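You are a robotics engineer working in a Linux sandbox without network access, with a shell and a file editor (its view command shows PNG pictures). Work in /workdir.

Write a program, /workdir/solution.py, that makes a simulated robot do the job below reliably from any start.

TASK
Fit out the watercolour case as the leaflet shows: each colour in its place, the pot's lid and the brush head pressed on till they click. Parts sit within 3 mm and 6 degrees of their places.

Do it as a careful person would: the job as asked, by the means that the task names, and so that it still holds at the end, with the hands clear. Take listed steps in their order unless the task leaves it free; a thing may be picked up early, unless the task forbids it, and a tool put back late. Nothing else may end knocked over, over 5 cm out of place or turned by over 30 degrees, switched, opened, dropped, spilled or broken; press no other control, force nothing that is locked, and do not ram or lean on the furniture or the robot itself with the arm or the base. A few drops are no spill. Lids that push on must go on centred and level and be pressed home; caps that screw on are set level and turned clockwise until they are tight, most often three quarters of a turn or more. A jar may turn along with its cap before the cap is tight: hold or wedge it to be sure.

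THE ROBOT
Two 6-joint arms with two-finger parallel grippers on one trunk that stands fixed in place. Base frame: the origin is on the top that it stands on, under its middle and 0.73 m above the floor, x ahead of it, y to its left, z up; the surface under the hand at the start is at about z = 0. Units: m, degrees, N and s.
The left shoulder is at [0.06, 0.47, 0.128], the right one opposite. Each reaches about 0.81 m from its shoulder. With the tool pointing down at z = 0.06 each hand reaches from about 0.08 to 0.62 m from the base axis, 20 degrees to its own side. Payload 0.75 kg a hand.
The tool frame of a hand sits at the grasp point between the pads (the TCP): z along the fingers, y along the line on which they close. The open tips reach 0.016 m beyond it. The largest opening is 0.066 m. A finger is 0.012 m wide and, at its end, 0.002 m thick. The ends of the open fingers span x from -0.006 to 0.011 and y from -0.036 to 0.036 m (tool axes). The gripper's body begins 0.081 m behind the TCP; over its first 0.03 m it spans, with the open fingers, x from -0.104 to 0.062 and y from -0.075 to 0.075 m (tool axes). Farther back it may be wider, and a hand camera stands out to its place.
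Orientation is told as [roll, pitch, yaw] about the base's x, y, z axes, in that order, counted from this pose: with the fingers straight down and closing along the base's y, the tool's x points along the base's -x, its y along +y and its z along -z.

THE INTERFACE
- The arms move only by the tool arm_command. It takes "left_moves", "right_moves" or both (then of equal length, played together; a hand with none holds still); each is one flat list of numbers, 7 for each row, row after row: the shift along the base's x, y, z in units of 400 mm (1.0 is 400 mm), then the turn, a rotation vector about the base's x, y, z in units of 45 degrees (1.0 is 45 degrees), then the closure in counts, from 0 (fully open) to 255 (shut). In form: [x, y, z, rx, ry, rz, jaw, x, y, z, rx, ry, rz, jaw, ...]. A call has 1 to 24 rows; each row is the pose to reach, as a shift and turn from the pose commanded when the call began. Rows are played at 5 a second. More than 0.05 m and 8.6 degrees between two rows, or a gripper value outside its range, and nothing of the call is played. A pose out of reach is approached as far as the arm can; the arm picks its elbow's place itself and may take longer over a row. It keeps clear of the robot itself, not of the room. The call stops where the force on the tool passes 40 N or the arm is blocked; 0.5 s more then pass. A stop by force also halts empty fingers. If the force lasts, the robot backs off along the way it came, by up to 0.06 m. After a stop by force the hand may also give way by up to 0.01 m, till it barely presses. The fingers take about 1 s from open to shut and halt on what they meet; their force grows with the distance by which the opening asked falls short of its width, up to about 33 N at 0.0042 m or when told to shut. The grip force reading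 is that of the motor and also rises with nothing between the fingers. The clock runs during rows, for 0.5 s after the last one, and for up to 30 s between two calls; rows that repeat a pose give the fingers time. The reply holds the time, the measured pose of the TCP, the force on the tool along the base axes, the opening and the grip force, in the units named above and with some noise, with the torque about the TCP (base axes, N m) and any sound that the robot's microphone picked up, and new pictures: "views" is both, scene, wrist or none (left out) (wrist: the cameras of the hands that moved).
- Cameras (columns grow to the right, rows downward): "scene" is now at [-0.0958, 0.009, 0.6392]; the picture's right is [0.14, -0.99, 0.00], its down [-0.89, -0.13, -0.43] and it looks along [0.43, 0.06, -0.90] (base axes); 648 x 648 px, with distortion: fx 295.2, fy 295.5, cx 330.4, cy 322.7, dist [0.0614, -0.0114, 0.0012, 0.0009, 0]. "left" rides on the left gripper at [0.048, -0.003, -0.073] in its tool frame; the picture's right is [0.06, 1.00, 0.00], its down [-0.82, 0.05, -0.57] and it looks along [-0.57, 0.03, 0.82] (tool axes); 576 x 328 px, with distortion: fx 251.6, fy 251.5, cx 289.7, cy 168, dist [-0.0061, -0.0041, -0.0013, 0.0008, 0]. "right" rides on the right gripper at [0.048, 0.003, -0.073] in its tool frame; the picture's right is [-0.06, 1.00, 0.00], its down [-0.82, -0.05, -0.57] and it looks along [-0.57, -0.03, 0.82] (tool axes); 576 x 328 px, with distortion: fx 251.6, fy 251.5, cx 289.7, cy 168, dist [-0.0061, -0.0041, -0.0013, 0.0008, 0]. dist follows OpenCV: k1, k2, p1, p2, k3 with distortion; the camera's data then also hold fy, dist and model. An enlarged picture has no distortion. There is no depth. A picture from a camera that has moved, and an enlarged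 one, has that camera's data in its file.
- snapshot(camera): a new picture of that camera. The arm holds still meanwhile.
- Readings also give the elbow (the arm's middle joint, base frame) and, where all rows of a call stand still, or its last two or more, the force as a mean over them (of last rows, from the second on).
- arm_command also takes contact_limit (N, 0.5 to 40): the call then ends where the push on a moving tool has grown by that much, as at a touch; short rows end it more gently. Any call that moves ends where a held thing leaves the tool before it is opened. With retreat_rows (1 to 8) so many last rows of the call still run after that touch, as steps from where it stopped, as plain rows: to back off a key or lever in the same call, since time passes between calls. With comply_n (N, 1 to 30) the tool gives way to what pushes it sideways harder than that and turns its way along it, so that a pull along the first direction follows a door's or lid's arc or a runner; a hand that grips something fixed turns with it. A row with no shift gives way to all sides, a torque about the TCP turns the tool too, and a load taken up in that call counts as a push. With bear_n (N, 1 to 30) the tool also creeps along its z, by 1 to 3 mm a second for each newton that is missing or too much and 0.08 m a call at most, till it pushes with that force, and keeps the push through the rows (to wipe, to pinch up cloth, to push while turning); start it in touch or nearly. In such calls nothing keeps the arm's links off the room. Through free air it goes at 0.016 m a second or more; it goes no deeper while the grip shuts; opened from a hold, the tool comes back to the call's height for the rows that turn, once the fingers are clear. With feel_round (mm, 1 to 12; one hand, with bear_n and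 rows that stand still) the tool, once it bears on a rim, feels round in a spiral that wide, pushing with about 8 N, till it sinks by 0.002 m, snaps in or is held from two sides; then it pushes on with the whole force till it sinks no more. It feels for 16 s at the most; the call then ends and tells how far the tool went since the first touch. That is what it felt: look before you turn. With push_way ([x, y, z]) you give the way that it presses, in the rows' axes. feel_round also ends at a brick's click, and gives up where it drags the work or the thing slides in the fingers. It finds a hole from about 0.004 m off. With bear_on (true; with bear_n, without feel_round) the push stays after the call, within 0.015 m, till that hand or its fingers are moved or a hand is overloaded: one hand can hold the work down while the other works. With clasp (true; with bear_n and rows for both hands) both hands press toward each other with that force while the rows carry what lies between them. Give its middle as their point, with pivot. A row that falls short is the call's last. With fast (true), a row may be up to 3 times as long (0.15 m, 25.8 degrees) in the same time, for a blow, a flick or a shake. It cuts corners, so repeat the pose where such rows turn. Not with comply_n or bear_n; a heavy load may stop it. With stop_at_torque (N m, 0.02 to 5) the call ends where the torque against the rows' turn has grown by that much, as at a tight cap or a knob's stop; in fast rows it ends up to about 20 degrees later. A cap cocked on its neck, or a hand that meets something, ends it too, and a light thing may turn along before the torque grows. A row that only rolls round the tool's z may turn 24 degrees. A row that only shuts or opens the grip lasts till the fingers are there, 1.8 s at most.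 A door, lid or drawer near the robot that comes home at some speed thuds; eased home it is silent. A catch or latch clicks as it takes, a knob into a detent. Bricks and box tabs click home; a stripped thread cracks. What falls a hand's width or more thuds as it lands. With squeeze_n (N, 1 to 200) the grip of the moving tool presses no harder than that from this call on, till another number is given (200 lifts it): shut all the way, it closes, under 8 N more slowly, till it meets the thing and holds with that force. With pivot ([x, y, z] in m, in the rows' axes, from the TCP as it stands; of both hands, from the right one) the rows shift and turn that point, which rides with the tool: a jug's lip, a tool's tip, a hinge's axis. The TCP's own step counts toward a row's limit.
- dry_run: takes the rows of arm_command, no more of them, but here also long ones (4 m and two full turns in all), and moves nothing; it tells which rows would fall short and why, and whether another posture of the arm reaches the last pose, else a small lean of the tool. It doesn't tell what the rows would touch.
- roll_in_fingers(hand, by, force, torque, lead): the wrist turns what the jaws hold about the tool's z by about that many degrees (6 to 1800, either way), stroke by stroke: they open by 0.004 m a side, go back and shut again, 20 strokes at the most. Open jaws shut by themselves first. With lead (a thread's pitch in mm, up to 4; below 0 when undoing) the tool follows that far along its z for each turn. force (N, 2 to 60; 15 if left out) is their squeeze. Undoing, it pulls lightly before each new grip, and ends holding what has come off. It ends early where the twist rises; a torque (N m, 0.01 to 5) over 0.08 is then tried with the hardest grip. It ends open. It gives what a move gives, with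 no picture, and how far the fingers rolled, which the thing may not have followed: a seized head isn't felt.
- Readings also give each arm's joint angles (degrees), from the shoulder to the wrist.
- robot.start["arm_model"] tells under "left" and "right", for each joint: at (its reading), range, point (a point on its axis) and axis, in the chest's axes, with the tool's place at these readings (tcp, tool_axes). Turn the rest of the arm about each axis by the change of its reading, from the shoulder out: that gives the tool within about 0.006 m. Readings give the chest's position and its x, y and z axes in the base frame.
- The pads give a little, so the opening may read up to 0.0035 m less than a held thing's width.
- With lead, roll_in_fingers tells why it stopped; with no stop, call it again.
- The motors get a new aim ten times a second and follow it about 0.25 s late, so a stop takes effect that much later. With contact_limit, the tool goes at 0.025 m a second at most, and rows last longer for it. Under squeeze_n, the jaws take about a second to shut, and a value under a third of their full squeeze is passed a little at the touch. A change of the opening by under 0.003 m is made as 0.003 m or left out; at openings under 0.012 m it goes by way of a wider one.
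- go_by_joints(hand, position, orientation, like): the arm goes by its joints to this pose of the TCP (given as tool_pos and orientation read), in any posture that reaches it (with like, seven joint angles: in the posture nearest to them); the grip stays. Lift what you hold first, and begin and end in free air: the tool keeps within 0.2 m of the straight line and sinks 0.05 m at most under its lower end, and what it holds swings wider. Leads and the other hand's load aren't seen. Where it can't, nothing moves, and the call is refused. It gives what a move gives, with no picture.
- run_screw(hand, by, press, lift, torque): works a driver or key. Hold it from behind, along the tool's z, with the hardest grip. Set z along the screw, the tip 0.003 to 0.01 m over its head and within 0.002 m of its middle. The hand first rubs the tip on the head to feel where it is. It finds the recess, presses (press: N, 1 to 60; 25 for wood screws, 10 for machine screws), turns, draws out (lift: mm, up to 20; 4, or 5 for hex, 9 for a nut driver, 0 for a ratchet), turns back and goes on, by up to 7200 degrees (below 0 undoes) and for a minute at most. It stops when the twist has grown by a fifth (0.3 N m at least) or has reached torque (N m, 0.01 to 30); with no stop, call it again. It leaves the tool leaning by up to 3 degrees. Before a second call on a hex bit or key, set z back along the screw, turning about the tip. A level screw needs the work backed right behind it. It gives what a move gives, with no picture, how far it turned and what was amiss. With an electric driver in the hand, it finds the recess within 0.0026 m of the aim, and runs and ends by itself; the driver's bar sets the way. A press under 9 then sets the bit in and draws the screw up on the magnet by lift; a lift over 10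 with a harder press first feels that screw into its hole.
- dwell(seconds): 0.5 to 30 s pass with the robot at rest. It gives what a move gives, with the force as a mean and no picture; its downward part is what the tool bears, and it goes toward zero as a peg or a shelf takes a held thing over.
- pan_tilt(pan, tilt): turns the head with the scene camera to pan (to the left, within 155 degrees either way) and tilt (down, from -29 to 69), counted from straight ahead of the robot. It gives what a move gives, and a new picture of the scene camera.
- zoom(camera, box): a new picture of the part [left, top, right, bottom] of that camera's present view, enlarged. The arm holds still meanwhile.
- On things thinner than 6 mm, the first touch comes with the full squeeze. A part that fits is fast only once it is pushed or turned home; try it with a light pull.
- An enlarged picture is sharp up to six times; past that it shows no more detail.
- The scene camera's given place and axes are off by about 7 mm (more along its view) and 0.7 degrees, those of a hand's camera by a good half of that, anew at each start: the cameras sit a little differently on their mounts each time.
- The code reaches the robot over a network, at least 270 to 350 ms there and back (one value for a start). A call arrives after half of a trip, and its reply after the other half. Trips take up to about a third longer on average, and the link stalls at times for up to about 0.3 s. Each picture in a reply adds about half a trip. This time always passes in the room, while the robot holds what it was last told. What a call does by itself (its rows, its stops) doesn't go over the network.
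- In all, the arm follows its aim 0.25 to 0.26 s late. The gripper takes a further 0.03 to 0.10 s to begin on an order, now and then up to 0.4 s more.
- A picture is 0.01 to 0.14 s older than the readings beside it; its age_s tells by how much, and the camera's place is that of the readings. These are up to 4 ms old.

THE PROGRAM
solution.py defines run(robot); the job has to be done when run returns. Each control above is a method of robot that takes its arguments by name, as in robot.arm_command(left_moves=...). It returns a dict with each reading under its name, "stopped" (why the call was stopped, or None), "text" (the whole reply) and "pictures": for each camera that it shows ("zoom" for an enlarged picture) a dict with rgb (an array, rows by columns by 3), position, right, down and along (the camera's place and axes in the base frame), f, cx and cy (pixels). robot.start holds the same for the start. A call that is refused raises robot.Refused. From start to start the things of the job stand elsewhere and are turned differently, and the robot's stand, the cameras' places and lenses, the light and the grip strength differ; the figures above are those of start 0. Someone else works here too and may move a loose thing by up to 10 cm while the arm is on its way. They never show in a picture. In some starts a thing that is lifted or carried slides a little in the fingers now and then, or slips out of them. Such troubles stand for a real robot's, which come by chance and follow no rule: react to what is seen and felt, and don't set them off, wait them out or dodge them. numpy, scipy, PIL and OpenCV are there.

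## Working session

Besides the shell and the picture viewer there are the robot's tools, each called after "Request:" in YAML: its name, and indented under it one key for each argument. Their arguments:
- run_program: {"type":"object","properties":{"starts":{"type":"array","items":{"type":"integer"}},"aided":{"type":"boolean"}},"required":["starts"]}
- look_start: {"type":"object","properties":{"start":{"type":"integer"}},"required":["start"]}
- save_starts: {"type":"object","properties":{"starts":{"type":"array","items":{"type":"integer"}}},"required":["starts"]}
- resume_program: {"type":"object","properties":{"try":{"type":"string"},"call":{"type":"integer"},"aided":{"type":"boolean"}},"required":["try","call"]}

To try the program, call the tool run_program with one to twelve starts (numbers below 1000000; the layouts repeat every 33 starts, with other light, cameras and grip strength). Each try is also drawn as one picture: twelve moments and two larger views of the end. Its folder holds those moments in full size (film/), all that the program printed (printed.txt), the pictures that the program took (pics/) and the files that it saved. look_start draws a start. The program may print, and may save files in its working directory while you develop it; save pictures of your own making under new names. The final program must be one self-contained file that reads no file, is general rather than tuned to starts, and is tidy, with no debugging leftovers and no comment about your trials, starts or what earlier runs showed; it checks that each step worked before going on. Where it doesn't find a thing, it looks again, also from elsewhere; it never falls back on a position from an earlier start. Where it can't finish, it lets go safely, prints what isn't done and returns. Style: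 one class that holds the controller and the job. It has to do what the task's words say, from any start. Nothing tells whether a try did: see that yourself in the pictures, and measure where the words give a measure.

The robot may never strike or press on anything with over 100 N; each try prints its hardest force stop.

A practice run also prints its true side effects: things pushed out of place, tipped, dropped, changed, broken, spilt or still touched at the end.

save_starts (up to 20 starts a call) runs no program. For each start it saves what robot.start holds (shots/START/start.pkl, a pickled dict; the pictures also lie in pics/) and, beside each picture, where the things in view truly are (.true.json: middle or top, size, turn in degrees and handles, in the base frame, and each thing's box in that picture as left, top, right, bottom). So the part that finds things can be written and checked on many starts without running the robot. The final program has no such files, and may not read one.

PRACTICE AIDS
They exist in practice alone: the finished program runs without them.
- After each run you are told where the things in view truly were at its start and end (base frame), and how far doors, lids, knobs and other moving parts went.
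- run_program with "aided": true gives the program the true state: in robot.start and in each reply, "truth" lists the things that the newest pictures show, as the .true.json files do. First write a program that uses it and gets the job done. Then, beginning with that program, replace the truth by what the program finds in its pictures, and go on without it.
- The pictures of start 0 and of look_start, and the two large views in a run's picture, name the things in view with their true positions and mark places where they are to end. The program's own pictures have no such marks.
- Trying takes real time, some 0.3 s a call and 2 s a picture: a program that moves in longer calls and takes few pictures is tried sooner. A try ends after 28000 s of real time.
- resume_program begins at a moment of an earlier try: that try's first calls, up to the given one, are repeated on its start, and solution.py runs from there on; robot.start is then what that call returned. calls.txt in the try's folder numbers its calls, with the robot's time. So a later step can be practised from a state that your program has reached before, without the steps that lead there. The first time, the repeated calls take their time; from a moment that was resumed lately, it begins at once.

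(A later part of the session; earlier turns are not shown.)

```bash
cd /workdir; ls; wc -l src/*.py; cat build.sh; cat solution.py; cat dev/devjob.py; cat dev/ed.py; cat dev/l.sh; cat dev/s.py
```

```text
__pycache__
build.sh
dev
main.py
mont.py
pics
runs
shots
solution.py
src
start0
  153 src/a_geom.py
  215 src/b_shapes.py
  262 src/c_vision.py
   84 src/d_gripper.py
  216 src/e_job.py
  173 src/f_detect.py
   98 src/g_plan.py
   60 src/h_calibrate.py
  176 src/i_handle.py
   66 src/j_run.py
    3 src/z_run.py
 1506 total
#!/bin/bash
cd /workdir; cat src/[a-z]_*.py > main.py
import sys
sys.path.insert(0,'/workdir');sys.path.insert(0,'/workdir/dev')
from devjob import *
def run(robot):
    J=Dev(robot);J.limit=3;J.sweep=False;J.only=['block','pot','lid','brush handle','brush head']
    try:J.run()
    finally:J.dump()
import pickle,copy,time,os
from main import *
import main
np.set_printoptions(precision=2,suppress=True,linewidth=200)
def short(p):return gap(p,np.eye(4))/np.repeat([1,DEG],3)
def dg(a,b):return gap(a,b)/np.repeat([1,DEG],3)
MODELS={m.name:m for m in(*PARTS,CASE,BOARD)}
def draw(v,things,others=(),sc=1):
    im=cv2.resize(np.ascontiguousarray(np.clip(v.rgb,0,255).astype(np.uint8)[...,::-1]),None,fx=sc,fy=sc,interpolation=cv2.INTER_CUBIC)
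    for t in things:
        e=visible_edges(v,t,others);off,st=seek_edges(v,e,2);tol=0.6+0.12*pixels_per_mm(v,t.pose[:3,3])
        for p,w,o,s in zip(e.pixels,e.weights,off,st):
            f=np.exp(-.5*(o/tol)**2)*np.sqrt(s*s/(s*s+9))
            cv2.circle(im,tuple(int(x) for x in np.round(((p+.5)*sc-.5)*16)),int(8+16*w),(0,int(255*f),int(255*(1-f))),-1,cv2.LINE_AA,4)
    return im
class Dev(Job):
    def __init__(s,robot):
        s.t0=time.time();s.pics=[];s.tag='';s.out=open('log.txt','w');s.n=0;s.t=0;s.truth=robot.start.get('truth',[]);os.makedirs('dbg',exist_ok=True);super().__init__(robot)
    def log(s,*a):print(s.n,'%.0fs'%s.t,*[('%.2f'%x if isinstance(x,float) else x) for x in a],file=s.out,flush=True)
    def read(s,arm,reply):
        super().read(arm,reply);s.t=reply.get('t',0);s.reply=reply
        if reply.get('stopped'):s.log('STOPPED',reply['stopped'])
        if 'sound' in reply.get('text','') or 'click' in reply.get('text',''):s.log('SOUND',[l for l in reply['text'].split('\n') if 'sound' in l or 'click' in l])
    def show(s,label,things,v=None,others=None):
        im=draw(v or s.view,things,s.things if others is None else others);cv2.putText(im,f'{s.n} {label}',(4,14),0,.5,(0,255,255));cv2.imwrite(f'dbg/{s.n:03d}_{label.split()[0]}.png',im)
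    def hand_view(s,arm,points):
        v=s.view=super().hand_view(arm,points);s.n+=1
        s.keep(dict(n=s.n,casts=s.casts,drift=arm.drift,placed={p.name:[i for i,t in enumerate(s.things) if t is p.thing] for p in s.places if p.thing},camera=arm.name,rgb=v.rgb.astype(np.uint8),f=v.f,centre=v.centre,pose=v.pose,tag=s.tag,opening=arm.opening,tool=s.tool(arm),q=arm.q,free=np.packbits(v.free),held=arm.held and arm.held.shape.name,grasp=arm.grasp,things=[(t.shape.name,t.pose.copy()) for t in s.things]))
        return v
    def keep(s,d):pickle.dump(d,open(f'dbg/{s.n:03d}.pkl','wb'))
    def survey(s):
        super().survey();s.log('survey',[(t.shape.name,round(float(t.score),2)) for t in s.things if hasattr(t,'score') and t.score<.66],'missing',[m.name for m in PARTS if s.missing(m)])
    def inspect(s,point,distance=210):
        if not s.sweep and not any(s.missing(p.shape) for p in s.places if p.name in s.only):return
        n=len(s.things);super().inspect(point,distance);s.log('inspect',point,[(t.shape.name,round(float(t.score),2),t.pose[:3,3],t.pose[2,2].round(2)) for t in s.things[n:]]);s.show('inspect',s.things[n:])
    def plan(s,thing,seat):
        p=super().plan(thing,seat)
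        if p:s.log('== plan',s.tag,p.arm.name,'final' if p.final else 'stage',float(p.cost),'lean',(angle_between(np.array([(thing.pose@p.grasp)[:3,2],(p.goal@p.grasp)[:3,2]]),-Z)/DEG).round(),thing.pose[:3,3].round(),p.goal[:3,3].round())
        return p
    only=None;sweep=True
    def advance(s,place):
        if s.only and place.name not in s.only:return
        s.tag=place.name;return super().advance(place)
    def refind(s,arm,thing):
        b=thing.pose
        try:super().refind(arm,thing)
        finally:s.log('refind',float(thing.score),dg(thing.pose,b));s.show('refind %.2f'%thing.score,[thing])
    def take(s,thing,plan):
        try:super().take(thing,plan)
        finally:s.log('took',plan.arm.opening,float(plan.width))
    def measure_grasp(s,arm):
        b=inverse(arm.grasp)
        try:super().measure_grasp(arm)
        finally:s.log('  grasp',float(arm.held.match),dg(inverse(arm.grasp),b));s.show('grasp',[arm.held],others=())
    def register(s,arm,place):
        b=arm.drift;bp=place.base.thing.pose;super().register(arm,place);base=place.base.thing;T=s.tool(arm)
        s.log('  reg',float(s.case.match),float(base.match),dg(T,inverse(arm.drift)@T),*(['base',dg(base.pose,bp)[[0,1,5]]] if base is not s.case else []))
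        s.show('register',[s.case]+[base]*(base is not s.case)+[arm.held]*bool(arm.held))
    def lower(s,arm,goal,height):
        s.goal=goal;a=dg(s.tool(arm)@inverse(arm.grasp),goal);r=super().lower(arm,goal,height)
        s.log('  lower',float(height),a[[0,1,2,5]],'->',dg(s.tool(arm)@inverse(arm.grasp),goal),'f',arm.force.round());return r
    def play(s,arm,aims,**k):
        q0,a0=arm.q,arm.aim
        try:return super().play(arm,aims,**k)
        finally:r=s.reply;s.pics.append(dict(arm=arm.name,q0=q0,a0=a0,aim=aims[-1],q=arm.q,bias=arm.bias,anchored=arm.anchored,f=r[arm.name+'_contact_force'],mf=r.get(arm.name+'_mean force'),m=r[arm.name+'_moment'],held=bool(arm.held),k=k,t=s.t,stopped=r['stopped'],rows=len(aims)))
    def move(s,arm,path,pace=40,free=True):
        s.before=s.tool(arm),arm.q;s.moves=getattr(s,'moves',0)+1;super().move(arm,path,pace,free)
    def plunge(s,arm,goal,place):
        depth=place.depth;s.goal=goal;s.moves=0;super().plunge(arm,goal,place);T,q=s.before;h=(T@inverse(arm.grasp)-goal)[2,3];r=s.has_entered(arm,goal,place);F=shift(-place.shape.half[2]*Z)
        s.cross=s.tool(arm,s.swung(arm,q,depth-h))@inverse(arm.grasp)
        s.log('  plunge',r,s.moves,'h %.1f'%(h-depth),dg(s.cross@F,shift(depth*Z)@goal@F)[[0,1,3,4,5]].round(1),'->',dg(s.tool(arm)@inverse(arm.grasp)@F,goal@F)[:3].round(1),'f',arm.force.round());return r
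    def bear(s,arm,force,rows=5,**k):
        t=s.t;r=super().bear(arm,force,rows,**k)
        s.log('  BEAR',force,k,'%.0fs'%(s.t-t),dg(s.tool(arm)@inverse(arm.grasp),s.goal),'f',arm.force.round(),[v for kk,v in s.reply.items() if 'since' in kk],s.reply['stopped']);return r
    def let_go(s,arm):
        super().let_go(arm)
    def note(s,trouble):
        s.log('TROUBLE',trouble);s.troubles=getattr(s,'troubles',0)+1
        if s.troubles>getattr(s,'limit',6):raise KeyError('too many troubles')
    def check(s,arm,thing,place):
        r=super().check(arm,thing,place);s.log('CHECK',place.name,r,float(thing.match),dg(thing.pose,s.seat(place)));s.show('check',[thing]);return r
    def dump(s):
        s.log('END real %.0f cpu %.0f'%(time.time()-s.t0,time.process_time()),[p.name for p in s.places if not p.thing and (not s.only or p.name in s.only)])
        pickle.dump(dict(start=s.robot.start,pics=s.pics,case=s.case.pose,scene=s.scene_pose,board=s.board.pose,casts=s.casts,arms=[{k:v for k,v in vars(a).items() if k!='held'} for a in s.arms]),open('log.pkl','wb'))
def sub(path,a,b,count=1):
    path='/workdir/'+path;s=open(path).read();assert a in s,(path,a);open(path,'w').write(s.replace(a,b) if count==0 else s.replace(a,b,count))
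def between(path,a,b,new):
    path='/workdir/'+path;s=open(path).read();i=s.index(a);j=s.index(b,i) if b else len(s);open(path,'w').write(s[:i]+new+s[j:])
#!/bin/bash
# l.sh RUN [grep pattern]
grep -E "${2:-.}" /workdir/runs/$1*/log.txt -h | sed 's/  */ /g; s/\[ /[/g; s/ \]/]/g; s/stopped in row [0-9]* //; s/; the commanded pose.*//; s/\. / /g; s/\.\]/]/g' | cut -c1-${3:-150}
import sys,glob,cv2,os
sys.path.insert(0,'/workdir/dev')
from plot import sheet
run=sorted(glob.glob('/workdir/runs/'+sys.argv[1]+'*'))[0];F=[]
for a in sys.argv[4:]:F+=sorted(glob.glob(f'{run}/dbg/*{a}*.png'))
sc=float(sys.argv[3]);print([os.path.basename(f) for f in F])
sheet([cv2.resize(cv2.imread(f),None,fx=sc,fy=sc,interpolation=cv2.INTER_AREA) for f in F],int(sys.argv[2]))
```

```bash
cd /workdir; cat src/a_geom.py src/b_shapes.py
```

```text
"""Fits out the watercolour case with two arms, a scene camera and two hand cameras.

Every part has an edge model that is searched for and fitted in enlarged pictures. Cameras and
arms are calibrated on the case. A part is measured just before it is gripped, again in the hand
together with its place, and once more after it is let go. Lengths are in mm, angles in radians.
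"""
from types import SimpleNamespace

import cv2
import numpy as np
from numpy.lib.stride_tricks import sliding_window_view
from scipy.optimize import least_squares, linear_sum_assignment
from scipy.spatial.transform import Rotation

DEG = np.pi / 180
X, Y, Z = np.eye(3)


# ---------------------------------------------------------------- rigid motions

def unit(v):
    return v / (np.linalg.norm(v, axis=-1, keepdims=True) + 1e-12)


def rigid(rotation=np.eye(3), place=np.zeros(3)):
    """Poses (4 x 4) from rotation matrices and places; leading axes broadcast."""
    lead = np.broadcast_shapes(np.shape(rotation)[:-2], np.shape(place)[:-1])
    pose = np.zeros(lead + (4, 4))
    pose[..., :3, :3], pose[..., :3, 3], pose[..., 3, 3] = rotation, place, 1
    return pose


def shift(place):
    return rigid(place=place)


def turn(axis, angle=1.0):
    """Poses turned by the rotation vectors axis * angle."""
    vector = np.asarray(axis, float) * np.asarray(angle, float)[..., None]
    matrices = Rotation.from_rotvec(vector.reshape(-1, 3)).as_matrix()
    return rigid(matrices.reshape(vector.shape + (3,)))


def inverse(pose):
    back = np.swapaxes(pose[..., :3, :3], -1, -2)
    return rigid(back, -(back @ pose[..., :3, 3:])[..., 0])


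def spin(pose, vectors):
    return vectors @ np.swapaxes(pose[..., :3, :3], -1, -2)


def carry(pose, points):
    return spin(pose, points) + pose[..., None, :3, 3]


def nudged(pose, step):
    """The pose shifted by step[:3] and turned about its own origin by step[3:], in outer axes."""
    return rigid(turn(step[3:])[:3, :3] @ pose[:3, :3], pose[:3, 3] + step[:3])


def gap(pose, base):
    """The step that nudges base into pose."""
    rotation = Rotation.from_matrix(pose[:3, :3] @ base[:3, :3].T)
    return np.r_[pose[:3, 3] - base[:3, 3], rotation.as_rotvec()]


def angle_between(a, b):
    return np.arccos(np.clip((unit(a) * unit(b)).sum(-1), -1, 1))


def lies_flat(pose):
    """Whether one of the pose's axes is upright."""
    return np.abs(pose[..., 2, :3]).max(-1) > np.cos(2 * DEG)


def levelled(pose, axis=None):
    """The pose turned the shortest way till one of its axes, by default the nearest, is upright."""
    if axis is None:
        nearest = np.abs(pose[2, :3]).argmax()
        axis = np.eye(3)[nearest] * np.sign(pose[2, nearest])
    up = spin(pose, axis)
    return nudged(pose, np.r_[0, 0, 0, unit(np.cross(up, Z) + 1e-9 * X) * angle_between(up, Z)])


def all_pairs(first, second):
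    """Every pose of first followed by every pose of second."""
    return (first.reshape(-1, 1, 4, 4) @ second.reshape(1, -1, 4, 4)).reshape(-1, 4, 4)


def grid(*axes):
    return np.stack(np.meshgrid(*axes, indexing="ij"), -1).reshape(-1, len(axes)).astype(float)


# ---------------------------------------------------------------- arm kinematics

def arm_links(model, chest):
    """Link sizes and joint ranges from the robot's arm model, for joints about z, y, y, z, y, z."""
    moving = [0, 1, 3, 4, 5, 6]
    points, axes = 1000 * np.array(model["point"])[moving], np.array(model["axis"])[moving]
    fore = points[4] - points[2]
    hand = 1000 * np.array(model["tcp"]) - points[4]
    signs = np.sign([axes[0, 2], 1, 1, axes[3] @ fore, 1, axes[5] @ hand])
    upper = points[2] - points[1]
    pitch = DEG * model["at"][1]
    upper_lean = np.arcsin(upper @ np.cross(axes[1], Z) / np.linalg.norm(upper)) - pitch
    return SimpleNamespace(
        shoulder=1000 * np.array(chest) + points[1], upper=np.linalg.norm(upper),
        upper_lean=upper_lean, fore=np.linalg.norm(fore), hand=np.linalg.norm(hand),
        limits=np.sort(DEG * np.array(model["range"])[moving] * signs[:, None]))


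def forward(links, q):
    """Tool poses for joint angles q (..., 6)."""
    q = np.moveaxis(np.asarray(q, float), -1, 0)
    waist = turn(Z, q[0])
    upper, fore = waist @ turn(Y, q[1] + links.upper_lean), waist @ turn(Y, q[1] + q[2])
    tool = fore @ turn(Z, q[3]) @ turn(Y, q[4]) @ turn(Z, q[5])
    tool[..., :3, 3] = (links.shoulder + links.upper * upper[..., :3, 2]
                        + links.fore * fore[..., :3, 2] + links.hand * tool[..., :3, 2])
    return tool


def backward(links, tool):
    """Joint angles with the elbow up and the wrist bent down; out of reach the arm is straight."""
    x, y, z = np.moveaxis(tool[..., :3, 3] - links.hand * tool[..., :3, 2] - links.shoulder, -1, 0)
    waist, out = np.arctan2(y, x), np.hypot(x, y)
    span, slope = np.hypot(out, z), np.arctan2(out, z)
    a, b = links.upper, links.fore
    upper = slope - np.arccos(np.clip((a * a + span ** 2 - b * b) / (2 * a * span), -1, 1))
    fore = slope + np.arccos(np.clip((b * b + span ** 2 - a * a) / (2 * b * span), -1, 1))
    w = turn(Y, -fore) @ turn(Z, -waist) @ tool
    shoulder = upper - links.upper_lean
    return np.stack([waist, shoulder, fore - shoulder, np.arctan2(w[..., 1, 2], w[..., 0, 2]),
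                     np.arccos(np.clip(w[..., 2, 2], -1, 1)),
                     np.arctan2(w[..., 2, 1], -w[..., 2, 0])], -1)


def lead(q, heading):
    """How far the aims must lie ahead of the soft joints: for weight, and for friction."""
    upper, fore = np.sin(q[1]), np.sin(q[1] + q[2])
    sag = np.array([0, 1.05 * upper + 0.78 * fore, 0.6 * fore, 0, 0, 0])
    friction = np.array([0.27, 0.27 + 0.36 * abs(sag[1]), 0.42, 0.11, 0.11, 0.33])
    return DEG * (friction * heading - sag)


def thrifty_step(slopes, error):
    """A joint step against a weighted error; as every move scatters, it moves few joints."""
    choices = slopes * grid(*[(0, 1)] * 6)[1:, None]
    steps = np.linalg.pinv(choices, 1e-9) @ error
    scatter = choices * DEG * np.array([0.09, 0.12, 0.16, 0.08, 0.1, 0.12])
    return steps[np.argmin(((steps @ slopes.T - error) ** 2).sum(1) + (scatter ** 2).sum((1, 2)))]


# ---------------------------------------------------------------- edge models
# A row of an edge table: point, direction, the normals of the two faces that meet there, radius
# of rounding, side and slope (for the outline of a round wall), weight, and polarity (1 where
# the inside of a loop is known to be darker).

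def edge_rows(points, direction, faces, radius=0, side=0, slope=0, weight=1, polarity=0):
    vectors = [np.broadcast_to(v, points.shape) for v in (points, direction, *faces)]
    numbers = [np.broadcast_to(n, len(points)) for n in (radius, side, slope, weight, polarity)]
    return np.column_stack(vectors + numbers).astype(float)


def meeting_faces(kind, out):
    return {"flat": (Z, Z), "top": (Z, out), "foot": (-Z, out), "floor": (-out, -out)}[kind]


def line(a, b, count, faces=(Z, Z), **traits):
    a, b = np.array(a, float), np.array(b, float)
    along = (np.arange(count) + 0.9) / (count + 0.8)
    return edge_rows(a + along[:, None] * (b - a), unit(b - a), faces, **traits)


def frame(centre, size, counts, kind="flat", **traits):
    """A level rectangle, run through anticlockwise."""
    corners = centre + np.array([[-1, -1, 0], [1, -1, 0], [1, 1, 0], [-1, 1, 0]]) * [*size, 0] / 2
    return np.vstack([line(corners[i], corners[(i + 1) % 4], counts[i % 2],
                           meeting_faces(kind, out), **traits)
                      for i, out in enumerate((-Y, X, Y, -X))])


def ring(centre, diameter, count, kind="flat", **traits):
    out = turn(Z, (np.arange(count) + 0.5) * 2 * np.pi / count)[:, :3, 0]
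    return edge_rows(centre + out * diameter / 2, np.cross(Z, out), meeting_faces(kind, out),
                     **traits)


def cuboid(size, counts, radius=0, foot=0):
    """The edges of a box, rounded by radius; at the foot, shade hides that much more of it."""
    x, y, z = np.array(size) - 2 * radius
    uprights = [line((a * x / 2, b * y / 2, radius), (a * x / 2, b * y / 2, radius + z), counts[2],
                     (a * X, b * Y), radius=radius) for a in (1, -1) for b in (1, -1)]
    return np.vstack([frame((radius + z) * Z, (x, y), counts, "top", radius=radius),
                      frame((radius + foot) * Z, (x, y), counts, "foot", radius=radius), *uprights])


def wall(profile, count):
    """Both outlines of a round wall with this profile of (height, diameter) pairs."""
    rows, along = [], (np.arange(count) + 0.7) / (count + 0.4)
    for (z0, d0), (z1, d1) in zip(profile, profile[1:]):
        rows += [edge_rows(np.outer(z0 + along * (z1 - z0), Z), Z, (Z, Z), side=side,
                           radius=(d0 + along * (d1 - d0)) / 2, slope=(d1 - d0) / (z1 - z0) / 2)
                 for side in (1, -1)]
    return np.vstack(rows)


def pocket(centre, size, depth, counts):
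    """Rim and floor of a rectangular hollow or, if size is one number, of a round one."""
    loop = ring if np.isscalar(size) else frame
    return np.vstack([loop(np.array(centre, float), size, counts),
                      loop(centre - depth * Z, size, counts, "floor", weight=0.7)])


def outline(edges, eye):
    """Points, directions and weights (0 if unseen) of the edges for eyes in the model's frame."""
    point, direction, face_a, face_b = (edges[:, i:i + 3] for i in (0, 3, 6, 9))
    radius, side, slope, weight = edges[:, 12:16].T
    sight = eye[..., None, :] - point
    ray = unit(sight)
    facing_a, facing_b = (ray * face_a).sum(-1), (ray * face_b).sum(-1)
    crease = np.minimum(facing_a, facing_b) > 0
    middle, grazing = unit(face_a + face_b), unit(np.cross(direction, ray))
    grazing *= np.sign((grazing * middle).sum(-1))[..., None]
    out = np.where(crease[..., None], middle, grazing)
    slant = np.where(crease, np.minimum(1, 3 * np.minimum(facing_a, facing_b)), 1)
    seen = (weight * slant * np.linalg.norm(np.cross(direction, ray), axis=-1)
            * (np.maximum(facing_a, facing_b) > 0) * np.where(crease & (radius > 0), 0.2, 1))
    direction = np.broadcast_to(direction, out.shape).copy()
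    k = side != 0
    if k.any():
        level = sight[..., k, :] * [1, 1, 0]
        cos = (slope[k] * sight[..., k, 2] + radius[k]) / (np.linalg.norm(level, axis=-1) + 1e-9)
        cos = np.clip(cos, -1, 1)[..., None]
        out[..., k, :] = unit(level) * cos + np.cross(Z, unit(level)) * side[k, None] * np.sqrt(1 - cos ** 2)
        direction[..., k, :] = Z + slope[k, None] * out[..., k, :]
        seen[..., k] = weight[k] * (np.abs(cos[..., 0]) < 0.9)
    return point + radius[:, None] * out, direction, seen


def patch(centre, u, v, colour):
    """A row of a skin table: a face's middle, its half sides, and its colour (white is 1)."""
    return np.r_[centre, u, v, np.broadcast_to(colour, 3)]


def box_skin(size, inset, colour, top_colour):
    half, rows = np.array(size) / 2, []
    for i, sign in grid(range(3), (1, -1)).astype(int):
        u, v = (np.eye(3)[(i + k) % 3] * (half - inset) for k in (1, 2))
        rows.append(patch(half[2] * Z + sign * np.eye(3)[i] * half, u, sign * v,
                          top_colour if i == 2 and sign > 0 else colour))
    return rows


def round_skin(low, high, diameter, colour):
    return [patch((low + high) / 2 * Z + out * diameter / 2, np.cross(Z, out) * diameter / 16,
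                  (high - low) / 2 * Z, colour)
            for out in turn(Z, np.arange(12) * np.pi / 6)[:, :3, 0]]


def shape(name, size, edges, skin=np.zeros((0, 12)), is_round=False, leans=((0, 1),), grip=0,
          sure=0.6, squeeze=200):
    """A model whose origin is the middle of its bounding box; its tables start from its foot.

    leans lists the ways it is looked for: (degrees off upright, number of directions). It is
    gripped on its axis, grip above its middle, and counts as found from a score of sure on.
    """
    edges, skin, half = np.vstack(edges), np.array(skin, float), np.array(size) / 2
    edges[:, 2] -= half[2]
    skin[:, 2] -= half[2]
    hull = grid(*[np.linspace(-1, 1, 3 + int(h / 4)) for h in half])
    hull = hull[np.abs(hull).max(1) == 1]
    if is_round:
        hull[:, :2] = unit(hull[:, :2]) * np.abs(hull[:, :2]).max(1, keepdims=True)
    return SimpleNamespace(name=name, half=half, edges=edges, skin=skin, hull=hull * half,
                           is_round=is_round, leans=leans, grip=grip, sure=sure, squeeze=squeeze)


def attitudes(model, cell):
    """Turned poses to look for a model in, so close together that one fits within about a cell."""
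    steps = int(np.pi * np.linalg.norm(model.half[:2 + model.is_round]) / cell / 1.9) + 1
    poses = []
    for degrees, count in model.leans:
        leaning = turn(turn(Z, np.arange(count) * np.pi / count)[:, :3, 0], DEG * degrees)
        yaws = 2 * steps if 0 < degrees < 180 else 1 if model.is_round else steps
        poses.append(all_pairs(turn(Z, np.arange(yaws) * np.pi / steps), leaning))
    return np.concatenate(poses)


PAINTS = {"yellow": (0.95, 0.80, 0.12), "orange": (0.94, 0.45, 0.14), "red": (0.81, 0.21, 0.19),
          "pink": (0.92, 0.46, 0.65), "purple": (0.41, 0.24, 0.59), "blue": (0.17, 0.29, 0.70),
          "teal": (0.14, 0.60, 0.60), "green": (0.23, 0.55, 0.20), "beige": (0.85, 0.71, 0.52),
          "brown": (0.41, 0.25, 0.17), "grey": (0.55, 0.57, 0.60), "black": (0.18, 0.19, 0.19)}
ANY_PAINT, WOOD, SLATE = -1, np.array([0.55, 0.39, 0.295]), np.array([0.41, 0.47, 0.49])
CELL_PITCH, CELL_DEPTH = 26.0, 4.5

BOARD = shape("board", (320, 820, 12), [frame(12 * Z, (320, 820), (10, 24))])
CASE = shape("case", (189.8, 271.5, 22), [
    cuboid((189.8, 271.5, 22), (20, 28, 1)),
    pocket((60.8, 38.2, 22), (40, 168.6), 4.7, (6, 22)),
    pocket((0.7, 38.2, 22), (40, 168.6), 4.7, (6, 22)),
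    pocket((-57.7, 88.5, 22), 51.6, 6.2, 28),
    pocket((-57.8, 12.1, 22), (34.2, 52.3), 7, (6, 9)),
    pocket((52.7, -92.5, 22), 43.1, 11.5, 28),
    ring((-42.6, -92.6, 22), 12.6, 14),
    frame((-77.6, -85.6, 22), (14.3, 50.5), (3, 8))])
PAN = shape("pan", (20, 31, 14), [
    cuboid((20, 31, 13.6), (6, 9, 4), radius=1.2, foot=0.8),
    frame(14 * Z, (17.8, 28.7), (6, 9), polarity=1)],
    box_skin((20, 31, 14), 2.4, 1.08, ANY_PAINT),
    leans=((0, 1), (16, 4), (32, 6), (48, 6), (68, 4), (90, 2), (120, 2), (180, 1)), grip=0.5)
CARRIER = shape("carrier", (166, 38, 12), [
    cuboid((166, 38, 12), (28, 8, 2)),
    *[pocket(((i - 2.5) * CELL_PITCH, 0, 12), (21.6, 32.8), CELL_DEPTH, (3, 4)) for i in range(6)]],
    leans=((0, 1), (4.5, 2), (9, 4), (14, 4), (22, 1)), grip=0.5)
DISH = shape("dish", (50, 50, 18), [
    ring(18 * Z, 50, 32, "top"), pocket((0, 0, 18), 43.9, 14, 32), ring(0 * Z, 50, 32, "foot"),
    wall([(0, 50), (18, 50)], 3)],
    [patch(4 * Z, 8 * X, 8 * Y, 0.95), *round_skin(3, 15, 50, 1)],
    True, ((0, 1), (12, 1), (24, 1), (36, 1)))
BLOCK = shape("block", (50, 32, 22), [cuboid((50, 32, 22), (12, 8, 5), radius=3.1)],
              box_skin((50, 32, 22), 4, (0.6, 0.8, 0.92), (0.5, 0.75, 0.92)),
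              leans=((0, 1), (14, 4), (28, 6), (42, 4), (90, 2)), sure=0.48, squeeze=7)
POT = shape("pot", (42, 42, 45), [
    ring(45 * Z, 35, 28, "top"), ring(45 * Z, 31, 28, polarity=1),
    ring(2 * Z, 38, 28, "foot", radius=2), wall([(3, 42), (30, 42)], 7)],
    round_skin(5, 28, 42, 1),
    True, ((0, 1), (10, 1), (20, 1), (30, 1), (40, 1), (75, 1), (90, 1), (105, 1)))
LID = shape("lid", (41, 41, 12), [
    ring(11 * Z, 39, 36, "top", radius=1), ring(0 * Z, 41, 36, "foot"),
    wall([(0, 41), (11, 41)], 3)],
    [patch(12 * Z, 12.5 * X, 12.5 * Y, (0.26, 0.42, 0.8))],
    True, ((0, 1), (14, 1), (28, 1), (42, 1)), grip=-2, sure=0.5)
HANDLE = shape("handle", (12, 12, 81), [
    wall([(0, 12), (70, 12)], 16), ring(70 * Z, 12, 14, "top"), ring(0 * Z, 12, 12, "foot"),
    wall([(71, 6), (80, 6)], 3), ring(81 * Z, 3.8, 6, "top")],
    round_skin(18, 66, 11, (0.75, 0.56, 0.12)), True, ((0, 1), (5, 1), (90, 1)), grip=14, sure=0.45)
HEAD = shape("head", (12, 12, 57.6), [
    wall([(0, 12), (17.6, 12), (32.7, 7.7)], 5), ring(0 * Z, 12, 16, "foot"),
    wall([(32.7, 7.7), (38.7, 8.4), (44.7, 7), (50.7, 4.4), (57.6, 0.6)], 2)],
    [*round_skin(3, 24, 10, 0.2), *round_skin(36, 48, 6, (0.66, 0.47, 0.35))],
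    True, ((0, 1), (90, 1)), grip=-21)
STAND = shape("stand", (40, 40, 15.5), [cuboid((40, 40, 15.5), (8, 8, 2)), ring(15.5 * Z, 14, 12)],
              [patch(15.5 * Z + 14 * out, 3 * out, 17 * np.cross(Z, out), (0.88, 0.75, 0.55))
               for out in (X, Y, -X, -Y)], sure=0.42)

PARTS = STAND, HEAD, HANDLE, POT, LID, DISH, BLOCK, CARRIER, PAN


def leaflet(case):
    """The places in the leaflet's order: a part sinks by depth into the seat on its base, with some play."""
    def place(name, model, base, x, y, depth, play, yaw=0, press=0):
        top = (base.shape.half[2] + model.half[2] - depth) * Z
        return SimpleNamespace(name=name, shape=model, base=base, depth=depth, play=play, press=press,
                               thing=None, seat=shift(top + [x, y, 0]) @ turn(Z, DEG * yaw))

    root = SimpleNamespace(shape=CASE, thing=case)
    carriers = [place(row + " carrier", CARRIER, root, x, 38.2, 4.7, 1.1, 90)
                for row, x in (("far", 60.8), ("near", 0.7))]
    pans = [place(paint, PAN, carriers[i // 6], (2.5 - i % 6) * CELL_PITCH, 0, CELL_DEPTH, 0.8)
            for i, paint in enumerate(PAINTS)]
    pot = place("pot", POT, root, 52.7, -92.5, 11.5, 0.55)
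    handle = place("brush handle", HANDLE, root, -42.6, -92.6, 17, 0.3)
    return [*carriers, *pans, place("dish", DISH, root, -57.7, 88.5, 6.2, 0.8),
            place("block", BLOCK, root, -57.8, 12.1, 7, 1.1, 90), pot,
            place("lid", LID, pot, 0, 0, 9, 0.6, press=30), handle,
            place("brush head", HEAD, handle, 0, 0, 11, 0.4, press=30)]
```

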